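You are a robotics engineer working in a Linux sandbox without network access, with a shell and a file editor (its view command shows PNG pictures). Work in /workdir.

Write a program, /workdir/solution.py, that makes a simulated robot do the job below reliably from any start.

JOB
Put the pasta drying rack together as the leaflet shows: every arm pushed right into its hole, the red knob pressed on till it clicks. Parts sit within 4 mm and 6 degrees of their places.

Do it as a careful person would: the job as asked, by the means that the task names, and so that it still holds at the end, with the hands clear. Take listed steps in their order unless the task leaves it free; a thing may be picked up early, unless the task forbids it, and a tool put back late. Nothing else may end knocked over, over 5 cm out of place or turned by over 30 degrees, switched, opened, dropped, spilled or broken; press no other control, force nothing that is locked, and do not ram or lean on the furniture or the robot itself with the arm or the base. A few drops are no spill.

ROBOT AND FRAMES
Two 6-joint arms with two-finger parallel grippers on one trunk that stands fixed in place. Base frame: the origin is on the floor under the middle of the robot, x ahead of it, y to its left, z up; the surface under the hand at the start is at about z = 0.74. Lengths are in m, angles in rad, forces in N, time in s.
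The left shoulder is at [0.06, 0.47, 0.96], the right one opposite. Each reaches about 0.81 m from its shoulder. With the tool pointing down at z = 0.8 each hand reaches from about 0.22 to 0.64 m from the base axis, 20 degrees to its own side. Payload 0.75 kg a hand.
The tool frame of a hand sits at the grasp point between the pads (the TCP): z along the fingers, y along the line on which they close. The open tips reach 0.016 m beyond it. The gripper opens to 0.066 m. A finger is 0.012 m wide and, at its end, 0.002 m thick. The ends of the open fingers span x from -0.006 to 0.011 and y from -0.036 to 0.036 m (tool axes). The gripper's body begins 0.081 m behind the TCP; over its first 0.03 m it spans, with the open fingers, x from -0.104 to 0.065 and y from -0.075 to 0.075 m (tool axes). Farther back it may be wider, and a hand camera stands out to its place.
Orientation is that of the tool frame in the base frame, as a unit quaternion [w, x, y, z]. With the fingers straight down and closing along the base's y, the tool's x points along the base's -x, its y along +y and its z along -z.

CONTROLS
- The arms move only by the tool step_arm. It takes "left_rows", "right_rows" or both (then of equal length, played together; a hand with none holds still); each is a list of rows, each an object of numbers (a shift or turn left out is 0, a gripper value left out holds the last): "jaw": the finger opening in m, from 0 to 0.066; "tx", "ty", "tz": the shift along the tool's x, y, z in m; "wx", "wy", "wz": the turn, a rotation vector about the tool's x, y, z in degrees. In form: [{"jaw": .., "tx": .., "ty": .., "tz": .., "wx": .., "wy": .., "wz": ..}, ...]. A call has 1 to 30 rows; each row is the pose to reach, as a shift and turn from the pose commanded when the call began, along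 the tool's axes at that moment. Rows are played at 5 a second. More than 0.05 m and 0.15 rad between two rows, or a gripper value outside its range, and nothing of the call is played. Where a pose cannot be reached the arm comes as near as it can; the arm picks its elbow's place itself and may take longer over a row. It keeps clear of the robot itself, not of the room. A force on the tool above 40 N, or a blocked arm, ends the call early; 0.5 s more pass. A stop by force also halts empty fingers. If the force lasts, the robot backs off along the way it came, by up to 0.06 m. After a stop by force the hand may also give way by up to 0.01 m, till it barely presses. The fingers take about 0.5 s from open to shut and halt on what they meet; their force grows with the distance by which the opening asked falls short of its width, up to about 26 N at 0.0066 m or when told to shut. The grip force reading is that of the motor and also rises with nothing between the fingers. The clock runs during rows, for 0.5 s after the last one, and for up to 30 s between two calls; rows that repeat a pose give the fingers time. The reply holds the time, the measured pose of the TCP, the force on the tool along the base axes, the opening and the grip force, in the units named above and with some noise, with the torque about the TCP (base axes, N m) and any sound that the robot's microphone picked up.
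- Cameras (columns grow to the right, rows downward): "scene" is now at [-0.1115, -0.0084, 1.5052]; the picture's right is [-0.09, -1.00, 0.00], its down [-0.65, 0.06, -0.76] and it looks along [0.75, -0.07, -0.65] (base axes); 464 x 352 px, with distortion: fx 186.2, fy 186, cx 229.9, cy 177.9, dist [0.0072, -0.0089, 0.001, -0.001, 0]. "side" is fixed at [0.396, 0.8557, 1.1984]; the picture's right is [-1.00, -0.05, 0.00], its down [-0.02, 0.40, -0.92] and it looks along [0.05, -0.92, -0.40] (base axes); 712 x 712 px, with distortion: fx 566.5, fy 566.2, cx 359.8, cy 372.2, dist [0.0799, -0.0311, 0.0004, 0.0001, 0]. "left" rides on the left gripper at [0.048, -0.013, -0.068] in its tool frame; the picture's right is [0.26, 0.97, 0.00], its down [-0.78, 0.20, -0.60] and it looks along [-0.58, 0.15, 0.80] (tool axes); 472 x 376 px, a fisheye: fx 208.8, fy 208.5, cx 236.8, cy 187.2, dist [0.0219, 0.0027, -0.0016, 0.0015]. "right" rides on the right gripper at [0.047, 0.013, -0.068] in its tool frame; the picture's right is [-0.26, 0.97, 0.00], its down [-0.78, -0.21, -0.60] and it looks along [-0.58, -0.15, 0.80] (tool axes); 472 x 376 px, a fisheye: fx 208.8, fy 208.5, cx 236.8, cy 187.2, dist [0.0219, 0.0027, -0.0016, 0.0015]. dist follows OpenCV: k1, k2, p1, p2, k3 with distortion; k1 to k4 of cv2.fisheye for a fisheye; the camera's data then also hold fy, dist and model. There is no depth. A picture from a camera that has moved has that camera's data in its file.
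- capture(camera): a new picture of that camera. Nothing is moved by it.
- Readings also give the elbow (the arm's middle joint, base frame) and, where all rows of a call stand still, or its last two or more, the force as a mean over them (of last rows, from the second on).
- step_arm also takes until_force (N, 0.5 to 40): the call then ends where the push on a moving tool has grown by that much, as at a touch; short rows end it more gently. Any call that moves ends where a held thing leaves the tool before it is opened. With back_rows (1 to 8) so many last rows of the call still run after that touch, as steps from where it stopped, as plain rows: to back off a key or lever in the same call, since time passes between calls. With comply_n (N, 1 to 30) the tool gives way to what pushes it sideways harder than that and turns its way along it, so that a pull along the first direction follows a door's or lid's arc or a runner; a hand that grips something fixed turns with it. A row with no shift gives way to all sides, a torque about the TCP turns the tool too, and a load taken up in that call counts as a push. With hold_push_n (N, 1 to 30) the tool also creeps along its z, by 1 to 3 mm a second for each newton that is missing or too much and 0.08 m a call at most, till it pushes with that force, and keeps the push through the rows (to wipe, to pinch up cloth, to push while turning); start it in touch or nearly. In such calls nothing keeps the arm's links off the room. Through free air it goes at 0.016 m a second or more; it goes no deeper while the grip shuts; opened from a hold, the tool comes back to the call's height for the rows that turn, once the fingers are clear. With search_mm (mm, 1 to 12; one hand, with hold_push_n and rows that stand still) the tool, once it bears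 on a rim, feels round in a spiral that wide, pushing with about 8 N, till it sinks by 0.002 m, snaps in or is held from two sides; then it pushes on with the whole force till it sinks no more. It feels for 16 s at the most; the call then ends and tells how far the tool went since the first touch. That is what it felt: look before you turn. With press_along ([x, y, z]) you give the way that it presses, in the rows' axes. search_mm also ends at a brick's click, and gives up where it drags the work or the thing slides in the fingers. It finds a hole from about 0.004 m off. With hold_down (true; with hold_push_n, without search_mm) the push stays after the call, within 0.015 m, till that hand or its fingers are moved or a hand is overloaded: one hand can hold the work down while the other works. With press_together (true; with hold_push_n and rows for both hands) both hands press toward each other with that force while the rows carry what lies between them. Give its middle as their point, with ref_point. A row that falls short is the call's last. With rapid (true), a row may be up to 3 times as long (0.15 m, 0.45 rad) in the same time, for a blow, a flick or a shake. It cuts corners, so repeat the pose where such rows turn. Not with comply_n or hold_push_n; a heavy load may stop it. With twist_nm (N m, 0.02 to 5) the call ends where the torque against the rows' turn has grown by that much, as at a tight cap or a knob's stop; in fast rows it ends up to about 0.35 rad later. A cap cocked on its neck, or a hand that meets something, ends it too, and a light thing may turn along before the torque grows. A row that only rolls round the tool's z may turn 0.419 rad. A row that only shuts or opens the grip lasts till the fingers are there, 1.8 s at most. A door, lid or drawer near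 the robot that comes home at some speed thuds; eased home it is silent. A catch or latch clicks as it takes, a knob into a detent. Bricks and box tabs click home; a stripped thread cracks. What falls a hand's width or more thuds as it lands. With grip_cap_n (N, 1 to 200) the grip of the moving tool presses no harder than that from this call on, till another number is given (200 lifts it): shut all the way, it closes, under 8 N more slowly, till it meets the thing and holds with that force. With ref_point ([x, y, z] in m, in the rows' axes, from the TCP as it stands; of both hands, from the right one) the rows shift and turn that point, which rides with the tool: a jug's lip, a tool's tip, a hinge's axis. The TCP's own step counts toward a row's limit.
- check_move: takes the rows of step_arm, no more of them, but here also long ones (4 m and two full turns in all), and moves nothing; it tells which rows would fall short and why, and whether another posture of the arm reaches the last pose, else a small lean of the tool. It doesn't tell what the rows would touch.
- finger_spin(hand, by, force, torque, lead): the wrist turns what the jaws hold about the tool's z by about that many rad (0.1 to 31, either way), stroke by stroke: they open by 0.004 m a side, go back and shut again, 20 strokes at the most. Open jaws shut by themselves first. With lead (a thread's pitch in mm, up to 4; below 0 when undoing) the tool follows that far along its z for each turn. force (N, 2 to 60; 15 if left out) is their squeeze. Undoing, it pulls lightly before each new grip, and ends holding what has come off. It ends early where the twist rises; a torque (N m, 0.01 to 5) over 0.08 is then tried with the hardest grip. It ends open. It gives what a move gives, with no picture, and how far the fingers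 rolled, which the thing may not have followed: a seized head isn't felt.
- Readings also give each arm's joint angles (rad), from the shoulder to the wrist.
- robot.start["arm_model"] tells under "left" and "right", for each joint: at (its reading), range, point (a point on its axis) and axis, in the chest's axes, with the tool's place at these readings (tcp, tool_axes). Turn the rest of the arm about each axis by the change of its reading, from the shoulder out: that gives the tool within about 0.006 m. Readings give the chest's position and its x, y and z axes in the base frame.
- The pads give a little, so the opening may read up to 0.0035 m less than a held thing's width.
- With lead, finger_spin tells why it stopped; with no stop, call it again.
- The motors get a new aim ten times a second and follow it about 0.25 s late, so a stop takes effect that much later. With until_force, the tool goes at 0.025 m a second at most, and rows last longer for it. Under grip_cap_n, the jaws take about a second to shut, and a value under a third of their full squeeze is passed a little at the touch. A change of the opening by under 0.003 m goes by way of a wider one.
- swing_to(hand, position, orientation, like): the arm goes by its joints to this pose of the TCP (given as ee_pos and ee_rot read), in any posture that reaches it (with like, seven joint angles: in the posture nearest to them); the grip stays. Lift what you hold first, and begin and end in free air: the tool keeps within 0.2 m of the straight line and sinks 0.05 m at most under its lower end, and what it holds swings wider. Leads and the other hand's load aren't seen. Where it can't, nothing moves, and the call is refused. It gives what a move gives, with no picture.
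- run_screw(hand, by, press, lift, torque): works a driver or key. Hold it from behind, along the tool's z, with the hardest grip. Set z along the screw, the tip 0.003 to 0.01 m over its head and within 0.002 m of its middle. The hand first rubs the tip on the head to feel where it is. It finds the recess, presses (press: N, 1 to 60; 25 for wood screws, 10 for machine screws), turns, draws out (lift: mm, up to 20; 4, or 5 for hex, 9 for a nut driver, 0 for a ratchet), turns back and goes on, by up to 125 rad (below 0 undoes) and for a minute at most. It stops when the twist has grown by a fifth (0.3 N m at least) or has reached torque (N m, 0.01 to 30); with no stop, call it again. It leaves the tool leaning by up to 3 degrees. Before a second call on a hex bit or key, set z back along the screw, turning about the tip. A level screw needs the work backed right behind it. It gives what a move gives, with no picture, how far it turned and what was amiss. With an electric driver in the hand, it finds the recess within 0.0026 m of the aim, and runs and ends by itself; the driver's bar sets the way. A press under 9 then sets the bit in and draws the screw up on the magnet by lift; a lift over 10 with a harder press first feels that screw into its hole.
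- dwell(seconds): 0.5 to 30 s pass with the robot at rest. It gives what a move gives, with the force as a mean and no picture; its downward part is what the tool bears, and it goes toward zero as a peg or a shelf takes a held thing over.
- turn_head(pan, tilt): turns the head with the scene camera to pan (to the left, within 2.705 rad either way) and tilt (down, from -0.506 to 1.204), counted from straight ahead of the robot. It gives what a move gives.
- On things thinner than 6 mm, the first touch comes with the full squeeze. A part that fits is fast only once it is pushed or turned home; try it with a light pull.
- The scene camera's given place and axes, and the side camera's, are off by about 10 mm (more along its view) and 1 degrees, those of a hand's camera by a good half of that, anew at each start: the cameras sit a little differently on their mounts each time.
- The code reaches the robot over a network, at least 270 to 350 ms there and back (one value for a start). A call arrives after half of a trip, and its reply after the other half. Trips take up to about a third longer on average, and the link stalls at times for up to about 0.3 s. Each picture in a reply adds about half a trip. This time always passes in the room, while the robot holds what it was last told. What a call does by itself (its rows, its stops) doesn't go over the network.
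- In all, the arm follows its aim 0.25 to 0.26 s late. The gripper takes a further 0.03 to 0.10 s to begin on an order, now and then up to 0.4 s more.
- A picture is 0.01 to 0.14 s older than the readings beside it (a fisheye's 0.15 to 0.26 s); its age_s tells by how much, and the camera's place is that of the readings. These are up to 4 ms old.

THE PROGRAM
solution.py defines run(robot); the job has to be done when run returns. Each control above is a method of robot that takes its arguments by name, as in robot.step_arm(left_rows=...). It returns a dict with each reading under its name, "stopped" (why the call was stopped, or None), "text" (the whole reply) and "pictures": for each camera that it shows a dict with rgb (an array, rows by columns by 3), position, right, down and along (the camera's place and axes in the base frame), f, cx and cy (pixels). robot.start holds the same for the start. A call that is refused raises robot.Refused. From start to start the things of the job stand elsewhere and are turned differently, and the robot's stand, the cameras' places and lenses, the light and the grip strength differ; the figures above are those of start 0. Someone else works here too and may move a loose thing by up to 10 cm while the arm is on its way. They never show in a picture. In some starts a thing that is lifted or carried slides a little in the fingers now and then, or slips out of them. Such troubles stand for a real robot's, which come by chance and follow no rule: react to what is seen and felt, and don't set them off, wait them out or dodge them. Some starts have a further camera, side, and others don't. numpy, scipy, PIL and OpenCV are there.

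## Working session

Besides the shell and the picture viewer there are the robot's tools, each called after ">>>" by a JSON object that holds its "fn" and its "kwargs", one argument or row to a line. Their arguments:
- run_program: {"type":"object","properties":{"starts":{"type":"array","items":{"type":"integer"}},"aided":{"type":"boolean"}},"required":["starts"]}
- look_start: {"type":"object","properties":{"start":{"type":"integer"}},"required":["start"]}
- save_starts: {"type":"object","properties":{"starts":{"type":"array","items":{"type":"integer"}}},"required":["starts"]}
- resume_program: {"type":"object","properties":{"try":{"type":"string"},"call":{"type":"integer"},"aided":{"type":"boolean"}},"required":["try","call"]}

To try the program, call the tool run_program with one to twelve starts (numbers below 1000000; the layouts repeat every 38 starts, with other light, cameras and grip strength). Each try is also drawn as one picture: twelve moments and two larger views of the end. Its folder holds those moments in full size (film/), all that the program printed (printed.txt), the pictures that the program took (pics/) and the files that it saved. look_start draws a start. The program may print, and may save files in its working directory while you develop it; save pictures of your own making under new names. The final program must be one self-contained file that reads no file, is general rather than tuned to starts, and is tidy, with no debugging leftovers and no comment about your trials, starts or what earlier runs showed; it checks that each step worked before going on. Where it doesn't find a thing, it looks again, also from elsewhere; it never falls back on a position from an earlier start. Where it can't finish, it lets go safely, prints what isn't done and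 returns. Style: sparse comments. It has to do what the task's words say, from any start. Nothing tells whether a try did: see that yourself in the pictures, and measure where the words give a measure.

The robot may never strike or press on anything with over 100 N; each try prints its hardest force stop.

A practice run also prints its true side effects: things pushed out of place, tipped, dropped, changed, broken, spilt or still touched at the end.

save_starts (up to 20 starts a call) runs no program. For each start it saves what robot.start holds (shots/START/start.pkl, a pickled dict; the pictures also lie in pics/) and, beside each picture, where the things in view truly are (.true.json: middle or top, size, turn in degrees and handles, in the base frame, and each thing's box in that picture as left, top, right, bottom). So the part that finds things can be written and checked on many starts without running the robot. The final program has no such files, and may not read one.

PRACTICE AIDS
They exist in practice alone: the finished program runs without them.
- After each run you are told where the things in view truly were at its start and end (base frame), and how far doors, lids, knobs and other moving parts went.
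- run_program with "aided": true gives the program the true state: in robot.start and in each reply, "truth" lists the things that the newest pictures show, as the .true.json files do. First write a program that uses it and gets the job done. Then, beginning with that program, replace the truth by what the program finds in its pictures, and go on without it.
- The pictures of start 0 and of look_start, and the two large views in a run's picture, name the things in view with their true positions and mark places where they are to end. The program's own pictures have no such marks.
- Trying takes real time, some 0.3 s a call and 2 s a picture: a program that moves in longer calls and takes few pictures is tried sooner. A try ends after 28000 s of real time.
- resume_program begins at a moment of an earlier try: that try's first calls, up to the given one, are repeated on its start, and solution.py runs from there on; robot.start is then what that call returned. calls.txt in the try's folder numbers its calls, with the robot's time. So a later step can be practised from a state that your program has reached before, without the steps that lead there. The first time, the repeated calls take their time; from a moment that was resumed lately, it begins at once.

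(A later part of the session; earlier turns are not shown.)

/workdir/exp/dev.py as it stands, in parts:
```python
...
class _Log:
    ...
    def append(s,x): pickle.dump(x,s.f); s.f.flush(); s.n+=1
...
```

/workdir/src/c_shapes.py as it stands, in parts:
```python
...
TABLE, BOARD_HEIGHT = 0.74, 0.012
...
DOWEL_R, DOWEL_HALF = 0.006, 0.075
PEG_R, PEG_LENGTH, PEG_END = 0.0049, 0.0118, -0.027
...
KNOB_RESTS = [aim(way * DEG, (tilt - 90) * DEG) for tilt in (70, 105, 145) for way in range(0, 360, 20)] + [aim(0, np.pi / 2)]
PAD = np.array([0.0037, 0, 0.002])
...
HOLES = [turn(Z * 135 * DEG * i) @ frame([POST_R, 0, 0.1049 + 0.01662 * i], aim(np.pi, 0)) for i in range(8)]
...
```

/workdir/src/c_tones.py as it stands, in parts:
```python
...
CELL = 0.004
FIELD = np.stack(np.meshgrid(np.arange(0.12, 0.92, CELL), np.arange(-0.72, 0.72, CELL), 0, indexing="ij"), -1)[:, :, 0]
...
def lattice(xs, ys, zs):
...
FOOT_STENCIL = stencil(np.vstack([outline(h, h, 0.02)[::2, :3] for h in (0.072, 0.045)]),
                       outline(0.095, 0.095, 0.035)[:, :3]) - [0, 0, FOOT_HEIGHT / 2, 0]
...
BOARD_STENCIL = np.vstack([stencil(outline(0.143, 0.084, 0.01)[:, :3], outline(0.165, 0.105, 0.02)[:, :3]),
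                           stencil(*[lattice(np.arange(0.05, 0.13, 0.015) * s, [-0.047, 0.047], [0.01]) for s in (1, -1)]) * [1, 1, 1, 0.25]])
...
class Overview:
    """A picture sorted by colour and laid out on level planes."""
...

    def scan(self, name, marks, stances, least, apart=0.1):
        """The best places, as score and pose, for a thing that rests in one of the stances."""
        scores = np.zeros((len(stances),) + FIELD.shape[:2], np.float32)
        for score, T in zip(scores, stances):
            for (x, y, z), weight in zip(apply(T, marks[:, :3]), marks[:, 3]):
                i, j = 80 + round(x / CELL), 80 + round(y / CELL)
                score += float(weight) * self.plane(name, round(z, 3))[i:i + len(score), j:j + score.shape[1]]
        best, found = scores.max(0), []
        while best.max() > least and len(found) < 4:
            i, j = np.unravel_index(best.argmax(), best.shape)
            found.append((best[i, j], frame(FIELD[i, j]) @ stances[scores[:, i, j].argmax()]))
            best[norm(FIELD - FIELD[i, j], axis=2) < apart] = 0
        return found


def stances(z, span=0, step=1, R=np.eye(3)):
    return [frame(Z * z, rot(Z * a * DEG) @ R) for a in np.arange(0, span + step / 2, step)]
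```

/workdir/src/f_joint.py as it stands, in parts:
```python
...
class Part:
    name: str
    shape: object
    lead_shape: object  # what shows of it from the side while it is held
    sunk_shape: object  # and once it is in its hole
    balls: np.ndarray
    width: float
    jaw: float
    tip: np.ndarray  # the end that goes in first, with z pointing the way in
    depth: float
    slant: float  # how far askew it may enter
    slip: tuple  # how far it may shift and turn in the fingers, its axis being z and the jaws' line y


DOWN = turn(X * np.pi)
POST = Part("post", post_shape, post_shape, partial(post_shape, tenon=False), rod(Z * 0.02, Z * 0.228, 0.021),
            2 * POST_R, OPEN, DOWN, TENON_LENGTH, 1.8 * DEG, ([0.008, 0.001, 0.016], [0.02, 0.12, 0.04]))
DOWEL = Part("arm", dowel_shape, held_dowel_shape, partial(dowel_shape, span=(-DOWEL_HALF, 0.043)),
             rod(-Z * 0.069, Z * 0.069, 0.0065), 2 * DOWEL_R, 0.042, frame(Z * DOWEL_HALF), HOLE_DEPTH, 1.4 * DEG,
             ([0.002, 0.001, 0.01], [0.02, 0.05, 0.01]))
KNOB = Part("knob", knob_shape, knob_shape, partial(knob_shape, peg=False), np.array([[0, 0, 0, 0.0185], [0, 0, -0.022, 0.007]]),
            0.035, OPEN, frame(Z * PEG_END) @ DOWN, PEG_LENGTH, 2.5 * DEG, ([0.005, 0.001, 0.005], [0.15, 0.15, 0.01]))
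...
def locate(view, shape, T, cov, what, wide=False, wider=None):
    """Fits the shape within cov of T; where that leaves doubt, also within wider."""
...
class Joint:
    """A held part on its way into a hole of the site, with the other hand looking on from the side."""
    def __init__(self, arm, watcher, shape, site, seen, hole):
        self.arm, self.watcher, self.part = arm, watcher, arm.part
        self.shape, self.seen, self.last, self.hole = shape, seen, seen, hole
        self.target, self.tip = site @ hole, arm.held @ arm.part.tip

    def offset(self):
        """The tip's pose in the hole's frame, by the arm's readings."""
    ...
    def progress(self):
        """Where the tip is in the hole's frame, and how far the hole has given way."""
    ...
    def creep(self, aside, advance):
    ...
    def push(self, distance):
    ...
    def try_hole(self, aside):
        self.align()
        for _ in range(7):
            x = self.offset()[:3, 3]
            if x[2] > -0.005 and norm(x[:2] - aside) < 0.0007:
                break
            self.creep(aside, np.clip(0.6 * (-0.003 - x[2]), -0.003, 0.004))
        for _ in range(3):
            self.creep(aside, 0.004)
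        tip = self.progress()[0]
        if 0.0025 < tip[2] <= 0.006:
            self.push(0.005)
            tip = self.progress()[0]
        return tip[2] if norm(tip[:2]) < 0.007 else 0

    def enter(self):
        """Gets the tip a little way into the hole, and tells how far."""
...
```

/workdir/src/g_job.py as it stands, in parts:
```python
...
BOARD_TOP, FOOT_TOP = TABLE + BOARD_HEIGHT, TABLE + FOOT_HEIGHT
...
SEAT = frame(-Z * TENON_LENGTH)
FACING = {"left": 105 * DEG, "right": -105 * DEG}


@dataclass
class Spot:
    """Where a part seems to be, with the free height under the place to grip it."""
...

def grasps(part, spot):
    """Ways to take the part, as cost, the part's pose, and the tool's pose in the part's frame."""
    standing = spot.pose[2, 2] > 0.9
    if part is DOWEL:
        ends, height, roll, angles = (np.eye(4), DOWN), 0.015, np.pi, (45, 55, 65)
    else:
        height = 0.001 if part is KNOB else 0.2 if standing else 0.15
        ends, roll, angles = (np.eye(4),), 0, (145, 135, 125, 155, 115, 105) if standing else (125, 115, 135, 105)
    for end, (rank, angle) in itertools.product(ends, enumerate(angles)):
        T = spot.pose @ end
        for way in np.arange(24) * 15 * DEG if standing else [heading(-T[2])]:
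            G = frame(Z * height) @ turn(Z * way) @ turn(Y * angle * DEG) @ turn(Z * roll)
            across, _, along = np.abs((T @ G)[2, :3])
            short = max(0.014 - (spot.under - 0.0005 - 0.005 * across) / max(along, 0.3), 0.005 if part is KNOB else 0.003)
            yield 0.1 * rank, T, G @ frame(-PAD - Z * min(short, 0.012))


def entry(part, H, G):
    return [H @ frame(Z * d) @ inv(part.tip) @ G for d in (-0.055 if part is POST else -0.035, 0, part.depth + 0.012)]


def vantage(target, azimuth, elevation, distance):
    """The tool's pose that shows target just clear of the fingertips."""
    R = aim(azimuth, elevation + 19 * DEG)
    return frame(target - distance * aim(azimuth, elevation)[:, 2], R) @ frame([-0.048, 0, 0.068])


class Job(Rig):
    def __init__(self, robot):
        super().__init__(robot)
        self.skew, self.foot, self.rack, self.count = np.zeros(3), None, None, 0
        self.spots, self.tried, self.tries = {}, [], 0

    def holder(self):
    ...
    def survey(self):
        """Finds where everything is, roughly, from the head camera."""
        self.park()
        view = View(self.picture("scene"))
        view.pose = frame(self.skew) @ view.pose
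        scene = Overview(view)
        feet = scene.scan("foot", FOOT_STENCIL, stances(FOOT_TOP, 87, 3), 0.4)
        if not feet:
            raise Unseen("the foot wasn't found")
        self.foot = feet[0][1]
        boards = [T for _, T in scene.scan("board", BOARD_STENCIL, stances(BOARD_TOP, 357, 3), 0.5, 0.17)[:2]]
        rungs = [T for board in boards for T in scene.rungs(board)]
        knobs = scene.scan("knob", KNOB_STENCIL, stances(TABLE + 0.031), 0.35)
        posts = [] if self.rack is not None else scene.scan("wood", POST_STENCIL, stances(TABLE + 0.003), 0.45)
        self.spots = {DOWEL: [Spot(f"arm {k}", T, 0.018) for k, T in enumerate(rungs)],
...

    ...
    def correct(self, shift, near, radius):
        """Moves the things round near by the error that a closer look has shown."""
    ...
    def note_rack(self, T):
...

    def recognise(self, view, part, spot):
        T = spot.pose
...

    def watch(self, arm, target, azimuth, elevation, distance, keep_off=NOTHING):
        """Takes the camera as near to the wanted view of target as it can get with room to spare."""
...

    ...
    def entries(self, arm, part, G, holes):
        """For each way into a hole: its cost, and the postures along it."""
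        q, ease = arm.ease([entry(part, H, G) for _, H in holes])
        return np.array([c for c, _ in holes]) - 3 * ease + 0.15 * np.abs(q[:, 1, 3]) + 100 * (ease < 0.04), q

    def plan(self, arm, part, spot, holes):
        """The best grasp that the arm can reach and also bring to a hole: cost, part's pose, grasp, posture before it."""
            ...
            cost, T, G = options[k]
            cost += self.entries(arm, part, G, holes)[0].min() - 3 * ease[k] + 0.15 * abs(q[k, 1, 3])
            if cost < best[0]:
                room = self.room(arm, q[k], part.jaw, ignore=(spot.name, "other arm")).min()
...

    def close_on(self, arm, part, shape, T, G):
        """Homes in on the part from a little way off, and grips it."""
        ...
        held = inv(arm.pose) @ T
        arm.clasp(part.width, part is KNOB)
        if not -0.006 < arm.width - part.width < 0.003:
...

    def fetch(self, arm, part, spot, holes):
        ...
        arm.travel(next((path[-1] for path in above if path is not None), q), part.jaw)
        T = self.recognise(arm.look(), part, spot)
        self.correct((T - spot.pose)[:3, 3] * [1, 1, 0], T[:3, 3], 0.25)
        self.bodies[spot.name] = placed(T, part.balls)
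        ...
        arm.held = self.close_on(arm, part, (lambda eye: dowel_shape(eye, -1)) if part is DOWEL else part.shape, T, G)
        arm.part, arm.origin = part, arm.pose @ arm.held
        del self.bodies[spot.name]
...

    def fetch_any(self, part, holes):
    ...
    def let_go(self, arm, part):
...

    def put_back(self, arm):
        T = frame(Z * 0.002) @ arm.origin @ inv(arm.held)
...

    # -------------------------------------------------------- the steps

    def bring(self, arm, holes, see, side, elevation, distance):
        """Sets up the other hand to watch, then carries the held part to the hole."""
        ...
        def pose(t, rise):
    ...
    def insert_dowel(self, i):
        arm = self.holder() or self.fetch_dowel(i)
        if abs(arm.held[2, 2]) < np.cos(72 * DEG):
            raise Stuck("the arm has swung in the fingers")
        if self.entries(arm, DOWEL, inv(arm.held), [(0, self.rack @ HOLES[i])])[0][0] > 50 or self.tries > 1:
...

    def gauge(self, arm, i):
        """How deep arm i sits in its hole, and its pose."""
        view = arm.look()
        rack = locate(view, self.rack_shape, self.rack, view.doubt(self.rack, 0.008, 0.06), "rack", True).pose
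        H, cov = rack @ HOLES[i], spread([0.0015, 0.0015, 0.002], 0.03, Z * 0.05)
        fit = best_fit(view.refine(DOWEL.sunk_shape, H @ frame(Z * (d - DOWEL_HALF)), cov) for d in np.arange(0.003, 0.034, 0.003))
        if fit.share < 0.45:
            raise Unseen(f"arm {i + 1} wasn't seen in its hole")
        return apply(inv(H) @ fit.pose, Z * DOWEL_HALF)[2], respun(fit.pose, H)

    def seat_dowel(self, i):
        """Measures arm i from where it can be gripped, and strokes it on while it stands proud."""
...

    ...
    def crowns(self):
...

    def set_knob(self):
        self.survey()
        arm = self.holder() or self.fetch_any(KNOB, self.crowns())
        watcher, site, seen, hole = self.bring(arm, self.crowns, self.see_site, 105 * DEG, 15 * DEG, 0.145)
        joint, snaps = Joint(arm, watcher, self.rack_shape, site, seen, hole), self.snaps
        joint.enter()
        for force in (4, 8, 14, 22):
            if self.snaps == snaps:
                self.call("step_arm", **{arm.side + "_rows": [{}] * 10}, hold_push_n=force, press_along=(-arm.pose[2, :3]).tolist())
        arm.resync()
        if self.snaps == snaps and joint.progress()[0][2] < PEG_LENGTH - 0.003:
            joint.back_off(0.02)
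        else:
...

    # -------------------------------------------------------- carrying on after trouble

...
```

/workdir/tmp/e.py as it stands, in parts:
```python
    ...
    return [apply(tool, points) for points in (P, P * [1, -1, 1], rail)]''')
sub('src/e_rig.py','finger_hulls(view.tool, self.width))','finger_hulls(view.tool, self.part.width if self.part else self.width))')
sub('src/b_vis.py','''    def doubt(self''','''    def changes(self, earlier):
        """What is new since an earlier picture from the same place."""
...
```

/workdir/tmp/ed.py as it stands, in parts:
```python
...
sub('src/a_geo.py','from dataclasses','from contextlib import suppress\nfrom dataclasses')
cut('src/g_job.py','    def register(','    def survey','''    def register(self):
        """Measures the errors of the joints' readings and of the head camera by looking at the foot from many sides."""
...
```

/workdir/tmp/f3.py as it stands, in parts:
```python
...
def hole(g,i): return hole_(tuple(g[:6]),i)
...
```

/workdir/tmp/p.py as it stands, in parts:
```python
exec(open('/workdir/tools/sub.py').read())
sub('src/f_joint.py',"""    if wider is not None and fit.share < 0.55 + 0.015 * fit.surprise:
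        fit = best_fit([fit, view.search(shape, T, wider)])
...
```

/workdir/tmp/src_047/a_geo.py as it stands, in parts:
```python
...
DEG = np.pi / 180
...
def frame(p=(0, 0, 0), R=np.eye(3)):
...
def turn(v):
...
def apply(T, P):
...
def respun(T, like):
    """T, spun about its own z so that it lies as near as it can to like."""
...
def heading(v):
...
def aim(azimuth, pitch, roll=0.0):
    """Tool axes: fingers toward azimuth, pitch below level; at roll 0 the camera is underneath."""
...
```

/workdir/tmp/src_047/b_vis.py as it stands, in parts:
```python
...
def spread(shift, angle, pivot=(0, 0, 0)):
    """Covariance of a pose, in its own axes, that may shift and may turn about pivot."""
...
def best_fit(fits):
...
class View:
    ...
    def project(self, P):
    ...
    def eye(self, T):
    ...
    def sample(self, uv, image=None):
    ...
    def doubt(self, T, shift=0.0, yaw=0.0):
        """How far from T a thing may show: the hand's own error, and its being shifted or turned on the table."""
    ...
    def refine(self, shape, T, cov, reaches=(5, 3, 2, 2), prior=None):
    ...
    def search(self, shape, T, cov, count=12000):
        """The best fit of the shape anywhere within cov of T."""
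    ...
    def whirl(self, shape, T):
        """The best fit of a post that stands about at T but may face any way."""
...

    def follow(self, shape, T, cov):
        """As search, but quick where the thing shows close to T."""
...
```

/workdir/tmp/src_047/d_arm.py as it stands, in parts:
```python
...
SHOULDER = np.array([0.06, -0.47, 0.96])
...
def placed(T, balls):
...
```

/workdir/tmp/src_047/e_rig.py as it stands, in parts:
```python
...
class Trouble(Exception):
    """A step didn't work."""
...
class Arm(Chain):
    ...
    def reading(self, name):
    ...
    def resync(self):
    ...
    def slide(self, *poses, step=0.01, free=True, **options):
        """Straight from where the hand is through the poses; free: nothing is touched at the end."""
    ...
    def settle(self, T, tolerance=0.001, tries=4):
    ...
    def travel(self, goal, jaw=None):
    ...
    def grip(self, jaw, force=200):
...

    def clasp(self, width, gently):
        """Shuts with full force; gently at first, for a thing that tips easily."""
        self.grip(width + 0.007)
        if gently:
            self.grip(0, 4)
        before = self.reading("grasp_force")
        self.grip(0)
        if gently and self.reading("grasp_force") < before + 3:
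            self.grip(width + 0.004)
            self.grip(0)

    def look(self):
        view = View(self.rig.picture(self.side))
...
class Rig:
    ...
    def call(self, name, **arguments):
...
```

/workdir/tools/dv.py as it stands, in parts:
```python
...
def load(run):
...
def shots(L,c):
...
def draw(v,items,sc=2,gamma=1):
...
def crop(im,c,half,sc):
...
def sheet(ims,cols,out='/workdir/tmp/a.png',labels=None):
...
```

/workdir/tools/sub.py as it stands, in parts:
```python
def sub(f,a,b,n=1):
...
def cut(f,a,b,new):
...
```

```bash
cd /workdir && cat > tmp/t5.py <<'EOF'
exec(open('/workdir/tools/dv.py').read())
K=pickle.load(open('/workdir/tmp/knobs.pkl','rb'))
def mkview(o):
    v=View(o['pic'],o['cam']); v.free=np.float32(np.unpackbits(o['free'])[:v.free.size].reshape(v.free.shape)); return v
ims=[];lab=[]
for o in K:
    v=mkview(o); t0=time.time()
    T=frame(o['prior'][:3,3]); f0=v.search(knob_shape,T,v.doubt(T,0.012,0.05))
    cov=spread(0.003,[0.15,0.15,0.01])
    up=v.refine(knob_shape,frame(f0.pose[:3,3]),spread(0.003,0.04))
    f=best_fit(v.refine(knob_shape,frame(f0.pose[:3,3],R),cov) for R in KNOB_RESTS)
    tilt=np.arccos(f.pose[2,2])/DEG; d=norm(v.eye(f.pose))
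    print(o['run'],o['call'],'true',o['truth']['tilt'],o['truth']['yaw'],'d %.3f'%d,'up %.2f %.1f (%.2f %.1f)'%(up.share,up.score,f0.share,f0.score),'lie %.2f %.1f tilt %.0f head %.0f z %.3f'%(f.share,f.score,tilt,heading(f.pose[:,2])/DEG,f.pose[2,3]),'%.1fs'%(time.time()-t0),'<<<' if (f.score>up.score)!=(o['truth']['tilt']>10) else '')
    if o['truth']['tilt']>10 or f.score>up.score-1:
        ims.append(crop(draw(v,[(knob_shape,up.pose),(knob_shape,f.pose)],2),v.project(f.pose[:3,3]),120,2)); lab.append('%s %d %.0f'%(o['run'][-3:],o['call'],tilt))
sheet(ims[:30],6,labels=lab)
EOF
python tmp/t5.py | awk 'NR%6==0 || /<<</ || !/true 0/'
```

```text
042_start51 675 true 0 151.0 d 0.209 up 0.72 36.7 (0.82 36.7) lie 0.76 43.0 tilt 69 head -59 z 0.777 0.6s <<<
042_start52 742 true 0 -103.0 d 0.089 up 0.62 25.6 (0.63 26.1) lie 0.61 27.1 tilt 105 head 115 z 0.778 0.6s <<<
042_start53 771 true 0 158.0 d 0.121 up 0.65 26.8 (0.69 30.3) lie 0.69 32.3 tilt 68 head 102 z 0.779 0.5s <<<
042_start53 773 true 0 158.0 d 0.092 up 0.63 23.1 (0.66 25.4) lie 0.58 24.1 tilt 63 head 101 z 0.781 0.5s <<<
042_start54 748 true 0 121.0 d 0.229 up 0.86 39.9 (0.77 39.7) lie 0.80 42.9 tilt 74 head -31 z 0.765 0.5s <<<
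042_start54 754 true 0 121.0 d 0.098 up 0.80 39.2 (0.79 38.9) lie 0.62 26.6 tilt 107 head -108 z 0.769 0.5s 
042_start55 1418 true 0 -118.0 d 0.105 up 0.64 26.7 (0.65 27.6) lie 0.62 26.8 tilt 68 head 81 z 0.779 0.6s <<<
042_start56 666 true 0 -35.0 d 0.101 up 0.87 40.4 (0.87 40.5) lie 0.53 14.8 tilt 119 head -151 z 0.781 0.5s 
042_start58 697 true 0 -115.0 d 0.216 up 0.74 31.6 (0.75 31.7) lie 0.66 33.9 tilt 72 head 104 z 0.779 0.5s <<<
042_start58 703 true 0 -115.0 d 0.101 up 0.80 47.1 (0.80 47.7) lie 0.58 23.1 tilt 79 head 170 z 0.783 0.6s 
042_start60 677 true 0 28.0 d 0.089 up 0.79 38.3 (0.79 38.5) lie 0.55 17.7 tilt 176 head 52 z 0.781 0.6s 
042_start61 2114 true 0 -100.0 d 0.202 up 0.75 32.1 (0.73 29.2) lie 0.71 38.6 tilt 73 head 80 z 0.781 0.5s <<<
046_start76 738 true 0 112.0 d 0.102 up 0.71 32.0 (0.71 32.1) lie 0.56 18.4 tilt 107 head -98 z 0.781 0.5s 
046_start78 749 true 0 89.0 d 0.109 up 0.83 42.1 (0.84 42.4) lie 0.60 25.4 tilt 106 head -106 z 0.768 0.6s 
046_start79 658 true 0 30.0 d 0.129 up 0.78 37.7 (0.78 37.4) lie 0.68 38.6 tilt 104 head 165 z 0.783 0.5s <<<
046_start80 639 true 0 14.0 d 0.101 up 0.64 26.5 (0.64 26.9) lie 0.53 20.7 tilt 83 head 176 z 0.780 0.6s 
046_start81 777 true 0 122.0 d 0.228 up 0.78 41.3 (0.78 41.5) lie 0.77 43.7 tilt 68 head 50 z 0.778 0.5s <<<
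046_start82 761 true 0 29.0 d 0.102 up 0.86 39.7 (0.86 39.8) lie 0.55 20.2 tilt 117 head 136 z 0.778 0.5s 
046_start84 684 true 0 -103.0 d 0.109 up 0.76 36.1 (0.76 36.2) lie 0.55 25.1 tilt 107 head -144 z 0.780 0.5s 
046_start86 856 true 0 -56.0 d 0.114 up 0.79 38.7 (0.80 39.0) lie 0.64 28.9 tilt 110 head -117 z 0.779 0.5s 
047_start100 644 true 0 -164.0 d 0.234 up 0.86 40.2 (0.86 39.7) lie 0.74 40.2 tilt 93 head 91 z 0.764 0.5s <<<
047_start100 648 true 0 -164.0 d 0.104 up 0.79 46.7 (0.80 46.8) lie 0.55 20.2 tilt 80 head 173 z 0.770 0.6s 
047_start102 693 true 0 121.0 d 0.203 up 0.83 38.0 (0.85 39.1) lie 0.78 41.1 tilt 71 head 54 z 0.766 0.5s <<<
047_start103 729 true 147 -15.0 d 0.228 up 0.65 24.3 (0.69 27.2) lie 0.88 53.8 tilt 154 head 159 z 0.754 0.5s 
047_start103 731 true 147 -15.0 d 0.114 up 0.43 11.3 (0.47 15.5) lie 0.80 34.9 tilt 145 head 173 z 0.758 0.6s 
047_start103 733 true 147 -15.0 d 0.094 up 0.45 11.2 (0.46 11.7) lie 0.80 35.2 tilt 146 head 173 z 0.759 0.6s 
047_start103 742 true 147 -15.0 d 0.230 up 0.70 27.6 (0.65 25.6) lie 0.85 51.2 tilt 154 head 155 z 0.753 0.5s 
047_start103 744 true 147 -15.0 d 0.114 up 0.51 17.0 (0.49 16.9) lie 0.77 32.9 tilt 147 head 171 z 0.758 0.6s 
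047_start103 746 true 147 -15.0 d 0.094 up 0.43 8.9 (0.48 12.8) lie 0.80 35.0 tilt 145 head 173 z 0.759 0.5s 
047_start103 755 true 147 -15.0 d 0.203 up 0.63 23.6 (0.64 23.6) lie 0.59 25.1 tilt 105 head 56 z 0.771 0.5s 
047_start103 757 true 147 -15.0 d 0.116 up 0.42 10.2 (0.48 16.2) lie 0.82 36.7 tilt 147 head 170 z 0.758 0.5s 
047_start103 759 true 147 -15.0 d 0.094 up 0.40 7.2 (0.43 10.2) lie 0.80 35.1 tilt 146 head 172 z 0.758 0.5s 
047_start103 768 true 147 -15.0 d 0.228 up 0.63 22.8 (0.62 22.6) lie 0.86 52.7 tilt 154 head 157 z 0.753 0.5s 
047_start103 770 true 147 -15.0 d 0.114 up 0.49 17.6 (0.50 18.3) lie 0.79 33.9 tilt 146 head 171 z 0.758 0.6s 
047_start103 772 true 147 -15.0 d 0.095 up 0.41 9.0 (0.45 11.1) lie 0.81 35.4 tilt 145 head 174 z 0.758 0.5s 
047_start103 793 true 147 -25.0 d 0.229 up 0.65 24.4 (0.59 21.1) lie 0.85 50.8 tilt 155 head 161 z 0.753 0.5s 
047_start103 795 true 147 -25.0 d 0.115 up 0.47 14.7 (0.47 15.6) lie 0.79 34.2 tilt 146 head 175 z 0.758 0.6s 
047_start103 797 true 147 -25.0 d 0.095 up 0.43 10.0 (0.44 10.2) lie 0.81 35.7 tilt 145 head 177 z 0.758 0.5s 
047_start103 806 true 147 -25.0 d 0.229 up 0.67 25.5 (0.63 24.5) lie 0.86 52.2 tilt 155 head 162 z 0.753 0.5s 
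047_start103 808 true 147 -25.0 d 0.113 up 0.47 14.4 (0.49 17.5) lie 0.84 37.4 tilt 145 head 177 z 0.758 0.5s 
047_start103 810 true 147 -25.0 d 0.094 up 0.41 7.8 (0.45 12.9) lie 0.83 37.1 tilt 145 head 177 z 0.758 0.5s 
047_start104 668 true 0 158.0 d 0.107 up 0.74 31.2 (0.75 31.9) lie 0.62 27.3 tilt 111 head -135 z 0.782 0.5s 
047_start105 663 true 0 -56.0 d 0.203 up 0.68 32.5 (0.83 37.1) lie 0.71 37.0 tilt 82 head -39 z 0.781 0.5s <<<
047_start106 635 true 0 30.0 d 0.206 up 0.75 32.0 (0.75 32.3) lie 0.71 37.9 tilt 81 head -67 z 0.778 0.5s <<<
047_start106 641 true 0 30.0 d 0.097 up 0.74 34.6 (0.74 34.9) lie 0.57 22.8 tilt 106 head 108 z 0.779 0.6s 
047_start108 678 true 0 177.0 d 0.101 up 0.72 33.2 (0.74 34.7) lie 0.64 28.6 tilt 104 head 148 z 0.777 0.5s 
047_start110 686 true 0 172.0 d 0.109 up 0.76 36.1 (0.76 36.0) lie 0.66 30.5 tilt 107 head 147 z 0.782 0.5s 
```

View /workdir/tmp/a.png

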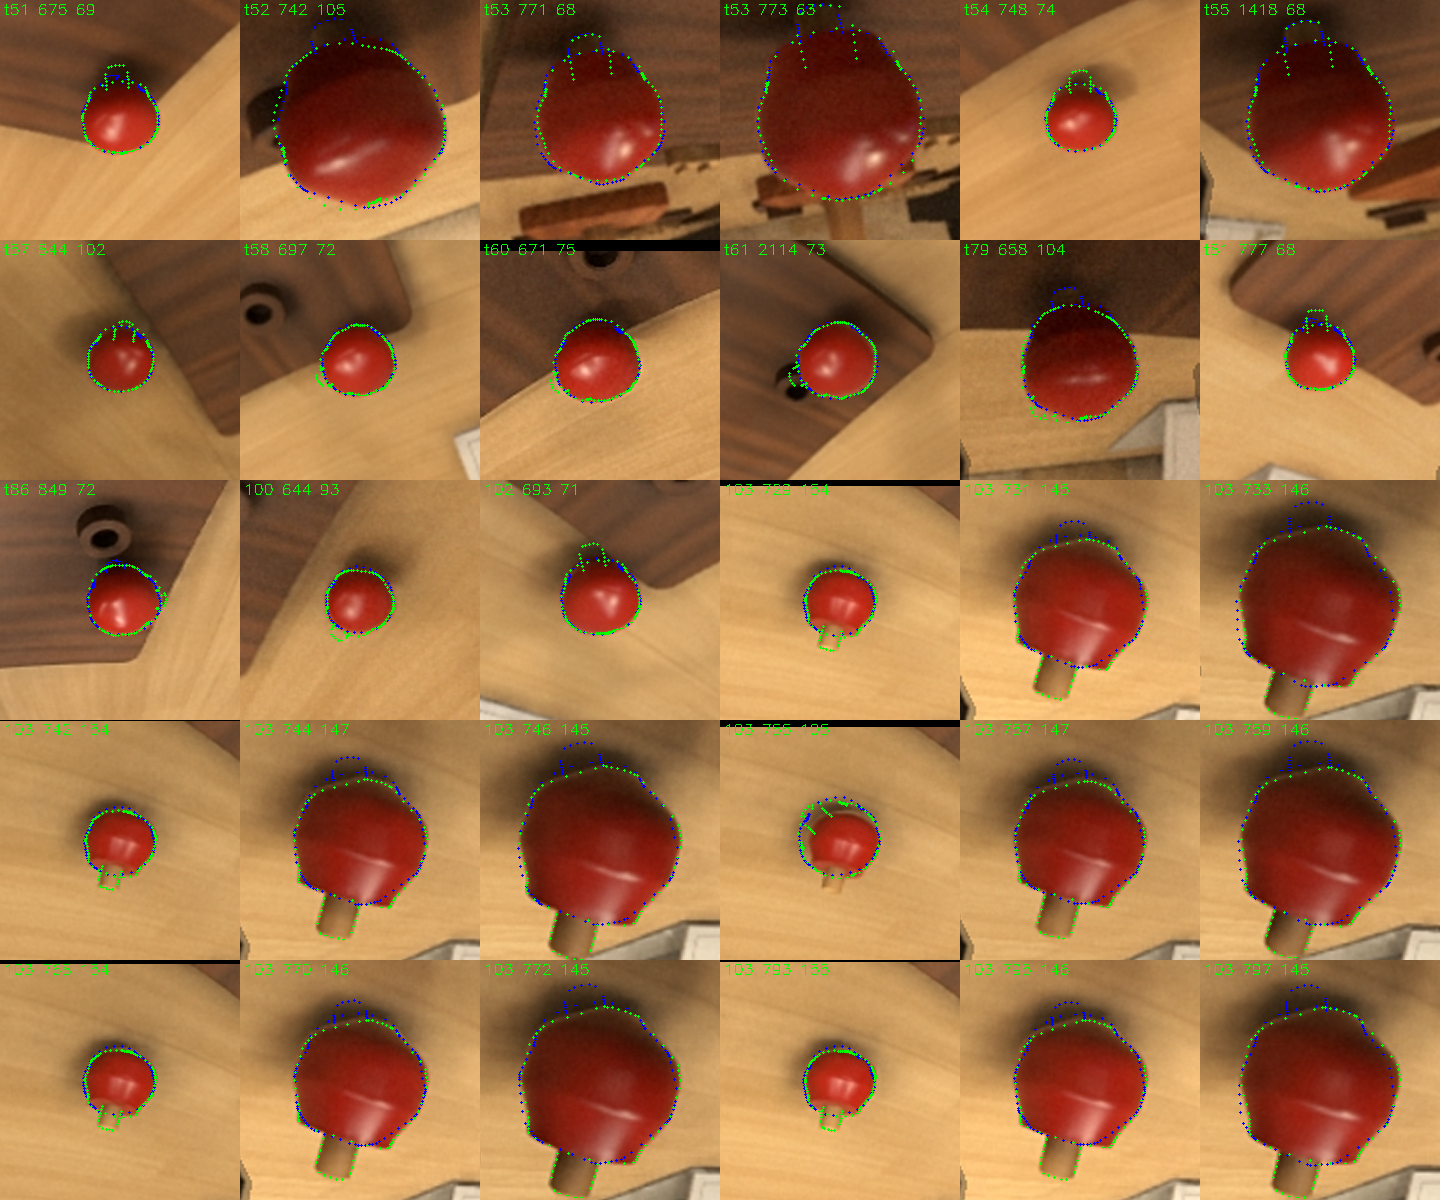

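```bash
cd /workdir && cat > tmp/t6.py <<'EOF'
exec(open('/workdir/tools/dv.py').read())
ims=[];lab=[]
for run in ['046_start76','046_start78','046_start81','046_start85','047_start100','047_start103','047_start107','047_start113']:
    L=load(run); i,pic,last,_=list(shots(L,'scene'))[-1]; v=View(pic)
    F=np.stack(np.meshgrid(np.arange(1.0,0.1,-0.004),np.arange(0.9,-0.9,-0.004),TABLE,indexing='ij'),-1)[:,:,0]
    im=v.sample(v.project(F))[...,::-1].astype(np.uint8).copy()
    for x in np.arange(0.2,1,0.1):
        for y in np.arange(-0.8,0.9,0.1): cv2.circle(im,(int((0.9-y)/0.004),int((1-x)/0.004)),1,(255,0,0),-1)
    cv2.circle(im,(int((0.9+0.47)/0.004),int((1-0.06)/0.004)),int(0.43/0.004),(0,255,0),1)
    ims.append(im); lab.append(run); del L
sheet(ims,3,labels=lab)
EOF
python tmp/t6.py
```

```text
(no output)
```

View /workdir/tmp/a.png

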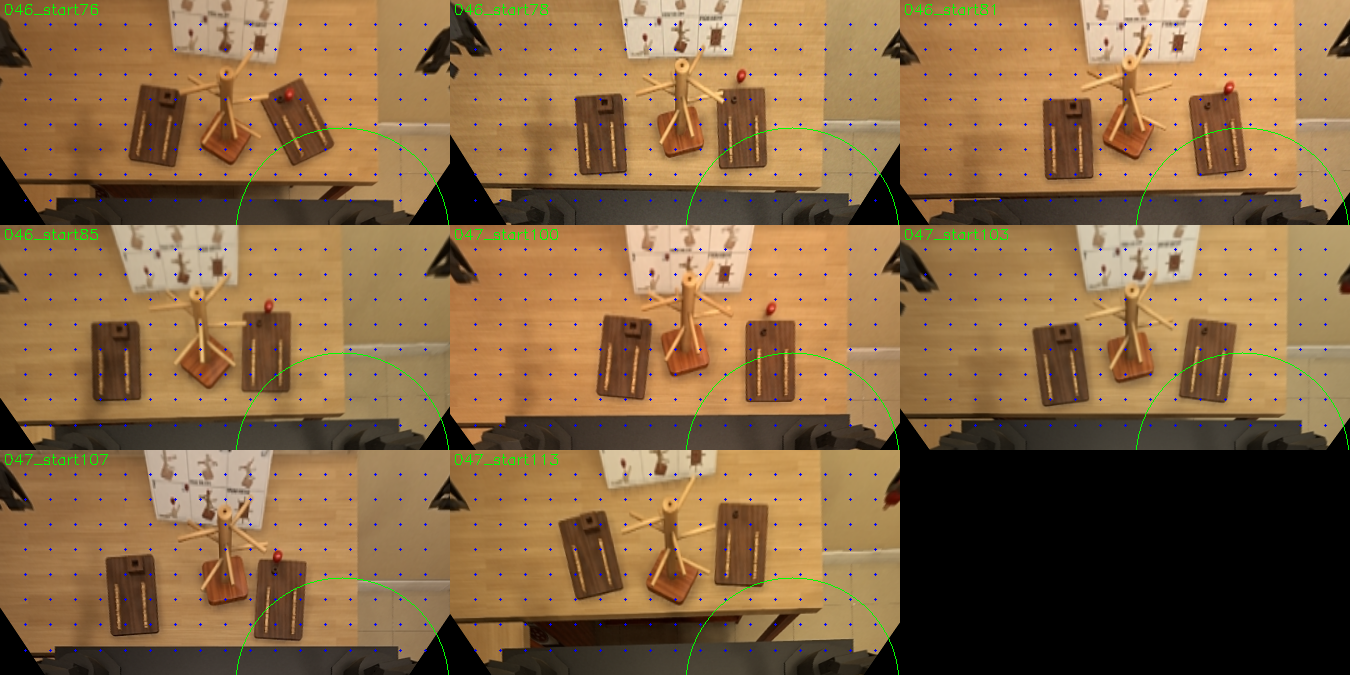

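```bash
cd /workdir && cat > tmp/t7.py <<'EOF'
exec(open('/workdir/tools/dv.py').read())
import os
ims=[];lab=[]
for d in sorted(glob.glob('/workdir/runs/04[67]_*')):
    run=os.path.basename(d)
    L=load(run); i,pic,last,_=list(shots(L,'scene'))[-1]; v=View(pic); sc=Overview(v)
    foot=sc.scan("foot", FOOT_STENCIL, stances(FOOT_TOP, 87, 3), 0.4)[0][1]
    bare=v.sample(v.project(FIELD+Z*TABLE),sc.maps['table']+sc.maps['wood'])
    room=cv2.distanceTransform(np.uint8(cv2.blur(bare,(5,5))>0.5),cv2.DIST_L2,3)*CELL
    cost=np.abs(norm((FIELD-SHOULDER)[...,:2],axis=2)-0.43)+6*(0.07-room).clip(0)+3*(0.24-norm((FIELD-foot[:3,3])[...,:2],axis=2)).clip(0)
    k=np.unravel_index(cost.argmin(),cost.shape)
    im=v.sample(v.project(FIELD+Z*TABLE))[...,::-1]; im=(im*np.where(room>0,1,0.5)[...,None]).astype(np.uint8).copy(); cv2.circle(im,(k[1],k[0]),4,(255,0,0),-1)
    ims.append(im[::-1,::-1][:,100:]); lab.append('%s %.3f'%(run[-3:],room[k])); del L
sheet(ims,6,labels=lab)
EOF
python tmp/t7.py
```

```text
(no output)
```

View /workdir/tmp/a.png

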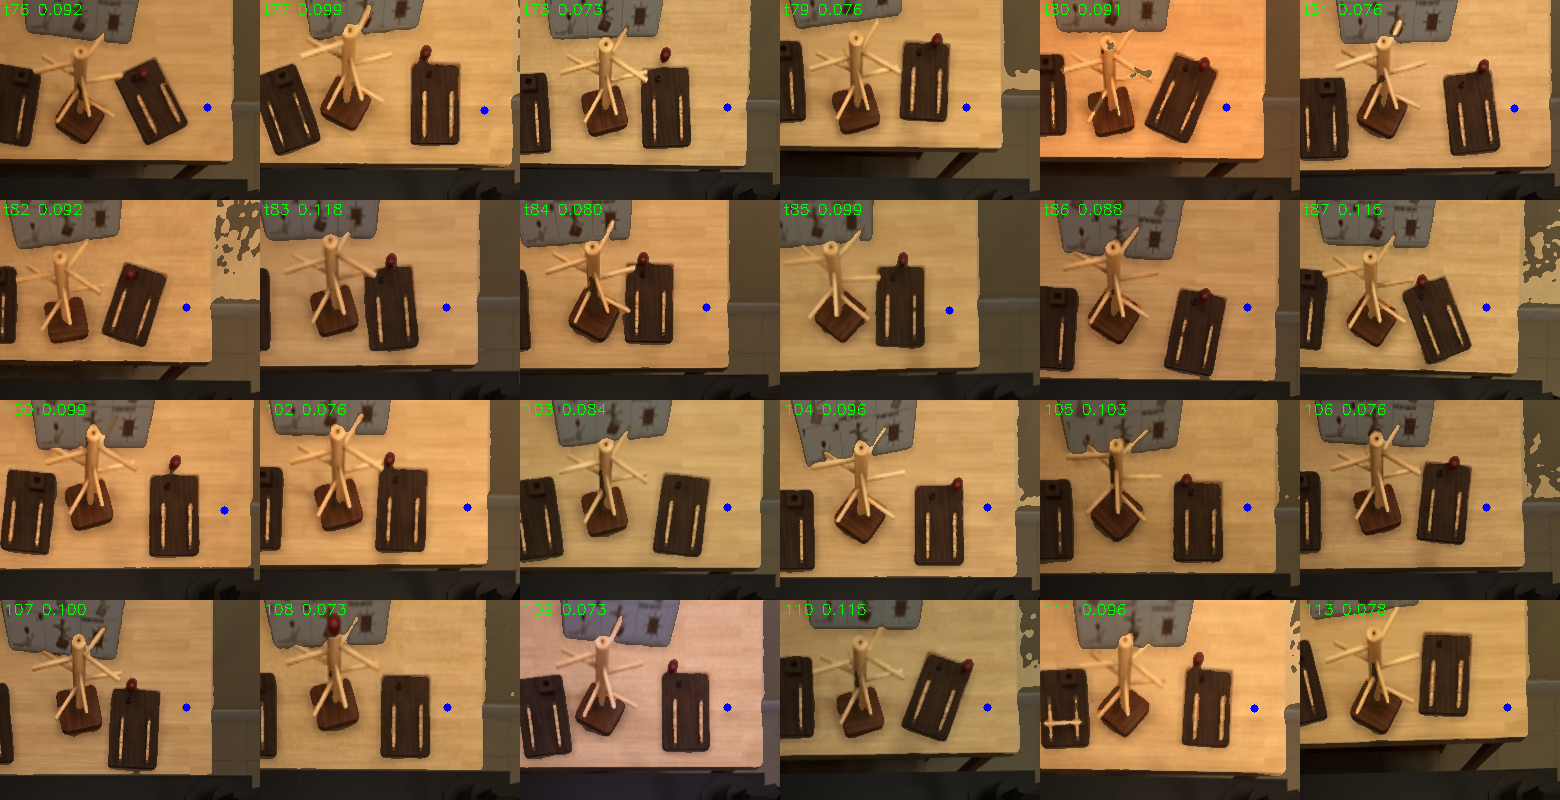

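```bash
cd /workdir && python - <<'EOF'
exec(open('/workdir/tools/sub.py').read())
# ---- vision
S='src/b_vis.py'
sub(S,'''    def follow(self''','''    def tumble(self, shape, T):
        """The best fit of a knob that is about at T but may stand or lie any way."""
        standing = self.refine(shape, frame(T[:3, 3]), spread(0.003, 0.04))
        lying = best_fit(self.refine(shape, frame(T[:3, 3], R), spread(0.003, [0.15, 0.15, 0.01])) for R in KNOB_RESTS)
        return (lying if lying.share > standing.share + 0.1 else standing).pose, spread(0.003, 0.04)

    def follow(self''')
S='src/c_tones.py'
sub(S,'''    def scan(self, name''','''    def open_table(self):
        """For each cell of the field, how far the bare table reaches round it."""
        bare = self.view.sample(self.view.project(FIELD + Z * TABLE), self.maps["table"] + self.maps["wood"])
        return cv2.distanceTransform(np.uint8(cv2.blur(bare, (5, 5)) > 0.5), cv2.DIST_L2, 3) * CELL

    def scan(self, name''')
sub(S,'''        return found

''','''        return found

    def boards(self):
        return [T for _, T in self.scan("board", BOARD_STENCIL, stances(BOARD_TOP, 357, 3), 0.5, 0.17)[:2]]

''') if False else None
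# ---- arm
S='src/e_rig.py'
cut(S,'    def clasp(self','    def look(self','''    def clasp(self, width, gently):
        """Shuts with full force; gently at first, where a jolt could topple something."""
        self.grip(width + 0.007)
        if gently:
            self.grip(0, 4)
        before = self.reading("grasp_force")
        self.grip(0)
        if gently and self.reading("grasp_force") < before + 3:
            self.grip(width + 0.004)
            self.grip(0)

''')
# ---- joint
S='src/f_joint.py'
sub(S,'''        for _ in range(3):
            self.creep(aside, 0.004)
''','''        for _ in range(3):
            self.creep(aside, min(0.004, self.part.depth - 0.003 - self.offset()[2, 3]))
''')
s=open('/workdir/'+S).read()
s+='''
    def press(self):
        """Presses the knob on. It is fast if it clicks, or else if the post comes along at a light pull."""
        arm, rig = self.arm, self.arm.rig
        for force in (4, 8, 14, 22):
            if rig.snaps == self.snaps:
                rig.call("step_arm", **{arm.side + "_rows": [{}] * 10}, hold_push_n=force, press_along=(-arm.pose[2, :3]).tolist())
        arm.resync()
        if rig.snaps > self.snaps:
            return True
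        self.push(-0.011)
        (_, _, depth), give = self.progress()
        fast = depth > PEG_LENGTH - 0.004 and give < -0.003
        self.push(0.001 - give if fast else -0.02)
        return fast


'''
open('/workdir/'+S,'w').write(s)
sub(S,'''        self.target, self.tip = site @ hole, arm.held @ arm.part.tip
''','''        self.target, self.tip, self.snaps = site @ hole, arm.held @ arm.part.tip, arm.rig.snaps
''')
# ---- job
S='src/g_job.py'
cut(S,'def grasps(part','def entry(','''def grasps(part, spot):
    """Ways to take the part, as cost, the part's pose, and the tool's pose in the part's frame."""
    standing = spot.pose[2, 2] > 0.9
    if part is KNOB and not standing:
        for R in FROM_ABOVE:
            G, slope = frame(R=spot.pose[:3, :3].T @ R), abs(R[2, 1])
            cost = 2 * abs(G[2, 1]) + 3 * slope + 2 * max(G[2, 2] - 0.3, 0) + 10 * (abs(G[2, 1]) > 0.55)
            yield cost, spot.pose, G @ frame(-PAD - Z * (0.005 + 0.02 * slope))
        return
    if part is DOWEL:
        ends, height, roll, angles = (np.eye(4), DOWN), 0.015, np.pi, (45, 55, 65)
    else:
        height = 0.001 if part is KNOB else 0.2 if standing else 0.15
        ends, roll, angles = (np.eye(4),), 0, (145, 135, 125, 155, 115, 105) if standing else (125, 115, 135, 105)
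    for end, (rank, angle) in itertools.product(ends, enumerate(angles)):
        T = spot.pose @ end
        for way in np.arange(24) * 15 * DEG if standing else [heading(-T[2])]:
            G = frame(Z * height) @ turn(Z * way) @ turn(Y * angle * DEG) @ turn(Z * roll)
            across, _, along = np.abs((T @ G)[2, :3])
            short = max(0.014 - (spot.under - 0.0005 - 0.005 * across) / max(along, 0.3), 0.005 if part is KNOB else 0.003)
            yield 0.1 * rank, T, G @ frame(-PAD - Z * min(short, 0.012))


def awkward(part, G):
    """Whether the hand, so placed on the part, would be in the way at the hole."""
    if part is KNOB:
        return G[2, 2] > -0.47 or G[2, 0] > -0.3 or abs(G[2, 1]) > 0.22
    return part is DOWEL and G[2, 2] < 0.31


''')
sub(S,'''FACING = {"left": 105 * DEG, "right": -105 * DEG}
''','''FACING = {"left": 105 * DEG, "right": -105 * DEG}
FROM_ABOVE = [aim(*angles) for angles in lattice(range(0, 360, 15), (47, 58, 72, 88), (-25, 0, 25, 155, 180, 205)) * DEG]
''')
sub(S,'''        self.spots, self.tried, self.tries = {}, [], 0
''','''        self.scene, self.spots, self.tried, self.tries, self.crowned = None, {}, [], 0, False
''')
sub(S,'''        scene = Overview(view)
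''','''        self.scene = scene = Overview(view)
''')
cut(S,'    def recognise(','    def watch(','''    def recognise(self, view, part, T):
        if part is POST:
            T = locate(view, plain_post_shape, T, view.doubt(T, 0.02), "post", True).pose
            return locate(view, post_shape, *view.whirl(post_shape, T), "post").pose
        if part is KNOB:
            T = view.search(knob_shape, T, view.doubt(T, 0.012, 0.05) + spread(0.003, 0)).pose
            return locate(view, knob_shape, *view.tumble(knob_shape, T), "knob").pose
        return respun(locate(view, part.loose_shape, T, view.doubt(T, 0.012, 0.05), part.name, True).pose, T)

''')
sub(S,"+ 0.15 * np.abs(q[:, 1, 3]) + 100 * (ease < 0.04), q","+ 0.15 * np.abs(q[:, 1, 3]) + 100 * (ease < 0.04) + 100 * awkward(part, G), q")
sub(S,'''            cost += self.entries(arm, part, G, holes)[0].min() - 3 * ease[k] + 0.15 * abs(q[k, 1, 3])
''','''            # A knob that can't be taken properly is taken anyhow, to be laid down better.
            cost += min(self.entries(arm, part, G, holes)[0].min(), 5 if part is KNOB else 200) - 3 * ease[k] + 0.15 * abs(q[k, 1, 3])
''')
sub(S,"arm.clasp(part.width, part is KNOB)","arm.clasp(part.width, part is not POST)")
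cut(S,"        T = self.recognise(arm.look(), part, spot)\n","        arm.part, arm.origin",'''        for k in range(3 if part is KNOB else 1):
            before, seen = T, self.recognise(arm.look(), part, T if k else spot.pose)
            if k and seen[:3, 2] @ before[:3, 2] > 0.97:
                break
            self.correct((seen - self.bodies_at(spot, before, k))[:3, 3] * [1, 1, 0], seen[:3, 3], 0.25)
            self.bodies[spot.name] = placed(seen, part.balls)
            cost, T, G, q = self.plan(arm, part, Spot(spot.name, seen, spot.under), holes)
            if cost > 50:
                raise Trouble(f"the {part.name} is out of reach")
            arm.travel(q)
        arm.held = self.close_on(arm, part, part.loose_shape, T, G)
'''.replace('''            before, seen = T, self.recognise(arm.look(), part, T if k else spot.pose)
            if k and seen[:3, 2] @ before[:3, 2] > 0.97:
                break
            self.correct((seen - self.bodies_at(spot, before, k))[:3, 3] * [1, 1, 0], seen[:3, 3], 0.25)
''','''            seen = self.recognise(arm.look(), part, T)
            if k and seen[:3, 2] @ T[:3, 2] > 0.97:
                break
            self.correct((seen - T)[:3, 3] * [1, 1, 0], seen[:3, 3], 0.25)
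'''))
cut(S,'    def put_back(','    # -------------------------------------------------------- the steps','''    def berths(self, arm):
        """Poses of the hand, with their costs, that lay its knob on the open table so that it can be taken properly."""
        reach, apart = (norm((FIELD - p)[..., :2], axis=2) for p in (arm.shoulder, self.foot[:3, 3]))
        cost = np.abs(reach - 0.44) + 6 * (0.07 - self.scene.open_table()).clip(0) + 3 * (0.24 - apart).clip(0) + 0.2 * apart
        place = FIELD.reshape(-1, 3)[cost.argmin()] + Z * (TABLE + 0.018)
        poses = [frame(place, R) @ frame(-arm.held[:3, 3]) for R in FROM_ABOVE]
        axes = np.array([(T @ arm.held)[:3, 2] for T in poses])
        ease = arm.ease([[frame(place, aim(heading(-axis), 55 * DEG, np.pi))] for axis in axes])[1]
        return poses, 4 * np.abs(axes[:, 2] - 0.33) + 20 * (axes[:, 2] - 0.5).clip(0) - 3 * ease.clip(-0.3)

    def put_back(self, arm):
        poses, cost = self.berths(arm) if arm.part is KNOB else ([arm.origin @ inv(arm.held)], 0)
        q, ease = arm.ease([[frame(Z * up) @ T for up in (0.05, 0.002)] for T in poses])
        room = self.room(arm, q[:, 1], arm.part.jaw, ignore=("other arm",))
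        k = np.argmin(cost - 2 * ease + 200 * (0.004 - room).clip(0) + 100 * (ease < 0.02))
        if ease[k] < 0:
            raise Trouble(f"the {arm.part.name} can't be put back")
        arm.travel(q[k, 0])
        arm.settle(frame(Z * 0.022) @ poses[k], 0.002)
        arm.slide(frame(Z * 0.002) @ poses[k], step=0.004, free=False)
        self.let_go(arm, arm.part)

''')
sub(S,'''        if abs(arm.held[2, 2]) < np.cos(72 * DEG):
''','''        if awkward(DOWEL, inv(arm.held)):
''')
cut(S,'    def gauge(','    def seat_dowel(','''    def gauge(self, arm, i):
        """How deep arm i sits in its hole, and its pose."""
        view = arm.look()
        H = locate(view, self.rack_shape, self.rack, view.doubt(self.rack, 0.008, 0.06), "rack", True).pose @ HOLES[i]
        cov = spread([0.0015, 0.0015, 0.008], [0.05, 0.02, 0.01], Z * 0.06)
        T = locate(view, DOWEL.sunk_shape, H @ frame(Z * (0.022 - DOWEL_HALF)), cov, f"arm {i + 1}", True).pose
        return apply(inv(H) @ T, Z * DOWEL_HALF)[2], respun(T, H)

''')
cut(S,'    def set_knob(','    # -------------------------------------------------------- carrying on','''    def set_knob(self):
        self.survey()
        arm = self.holder() or self.fetch_any(KNOB, self.crowns())
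        joint = Joint(arm, self.rack_shape, *self.bring(arm, self.crowns, self.see_site, 105 * DEG, 15 * DEG, 0.145))
        joint.enter()
        if not joint.press():
            raise Trouble("the knob didn't click")
        self.crowned = True
        self.note_rack(self.rack)
        self.let_go(arm, KNOB)

'''.replace('''joint = Joint(arm, self.rack_shape, *self.bring(arm, self.crowns, self.see_site, 105 * DEG, 15 * DEG, 0.145))''','''watcher, site, seen, hole = self.bring(arm, self.crowns, self.see_site, 105 * DEG, 15 * DEG, 0.145)
        joint = Joint(arm, watcher, self.rack_shape, site, seen, hole)'''))
S='src/f_joint.py'
sub(S,'''    lead_shape: object''','''    loose_shape: object  # where it lies ready
    lead_shape: object''')
sub(S,'Part("post", post_shape, post_shape,','Part("post", post_shape, post_shape, post_shape,')
sub(S,'Part("arm", dowel_shape, held','Part("arm", dowel_shape, partial(dowel_shape, bright=-1), held')
sub(S,'Part("knob", knob_shape, knob_shape,','Part("knob", knob_shape, knob_shape, knob_shape,')
EOF
sed -n '/    def fetch(self/,/def fetch_any/p' src/g_job.py
```

```text
    def fetch(self, arm, part, spot, holes):
        self.tried.append(spot.pose[:3, 3])
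        cost, T, G, q = self.plan(arm, part, spot, holes)
        above = [arm.trace([T @ G @ frame(-Z * 0.07), frame(Z * up) @ T @ G @ frame(-Z * back)], q)
                 for up, back in ((0.05, 0.1), (0.02, 0.1), (0.02, 0.07))]
        arm.travel(next((path[-1] for path in above if path is not None), q), part.jaw)
        for k in range(3 if part is KNOB else 1):
            seen = self.recognise(arm.look(), part, T)
            if k and seen[:3, 2] @ T[:3, 2] > 0.97:
                break
            self.correct((seen - T)[:3, 3] * [1, 1, 0], seen[:3, 3], 0.25)
            self.bodies[spot.name] = placed(seen, part.balls)
            cost, T, G, q = self.plan(arm, part, Spot(spot.name, seen, spot.under), holes)
            if cost > 50:
                raise Trouble(f"the {part.name} is out of reach")
            arm.travel(q)
        arm.held = self.close_on(arm, part, part.loose_shape, T, G)
        arm.part, arm.origin = part, arm.pose @ arm.held
        del self.bodies[spot.name]
        self.tried.pop()
        arm.slide(frame(Z * 0.05) @ arm.pose, step=0.006)
        felt(arm)

    def fetch_any(self, part, holes):
```

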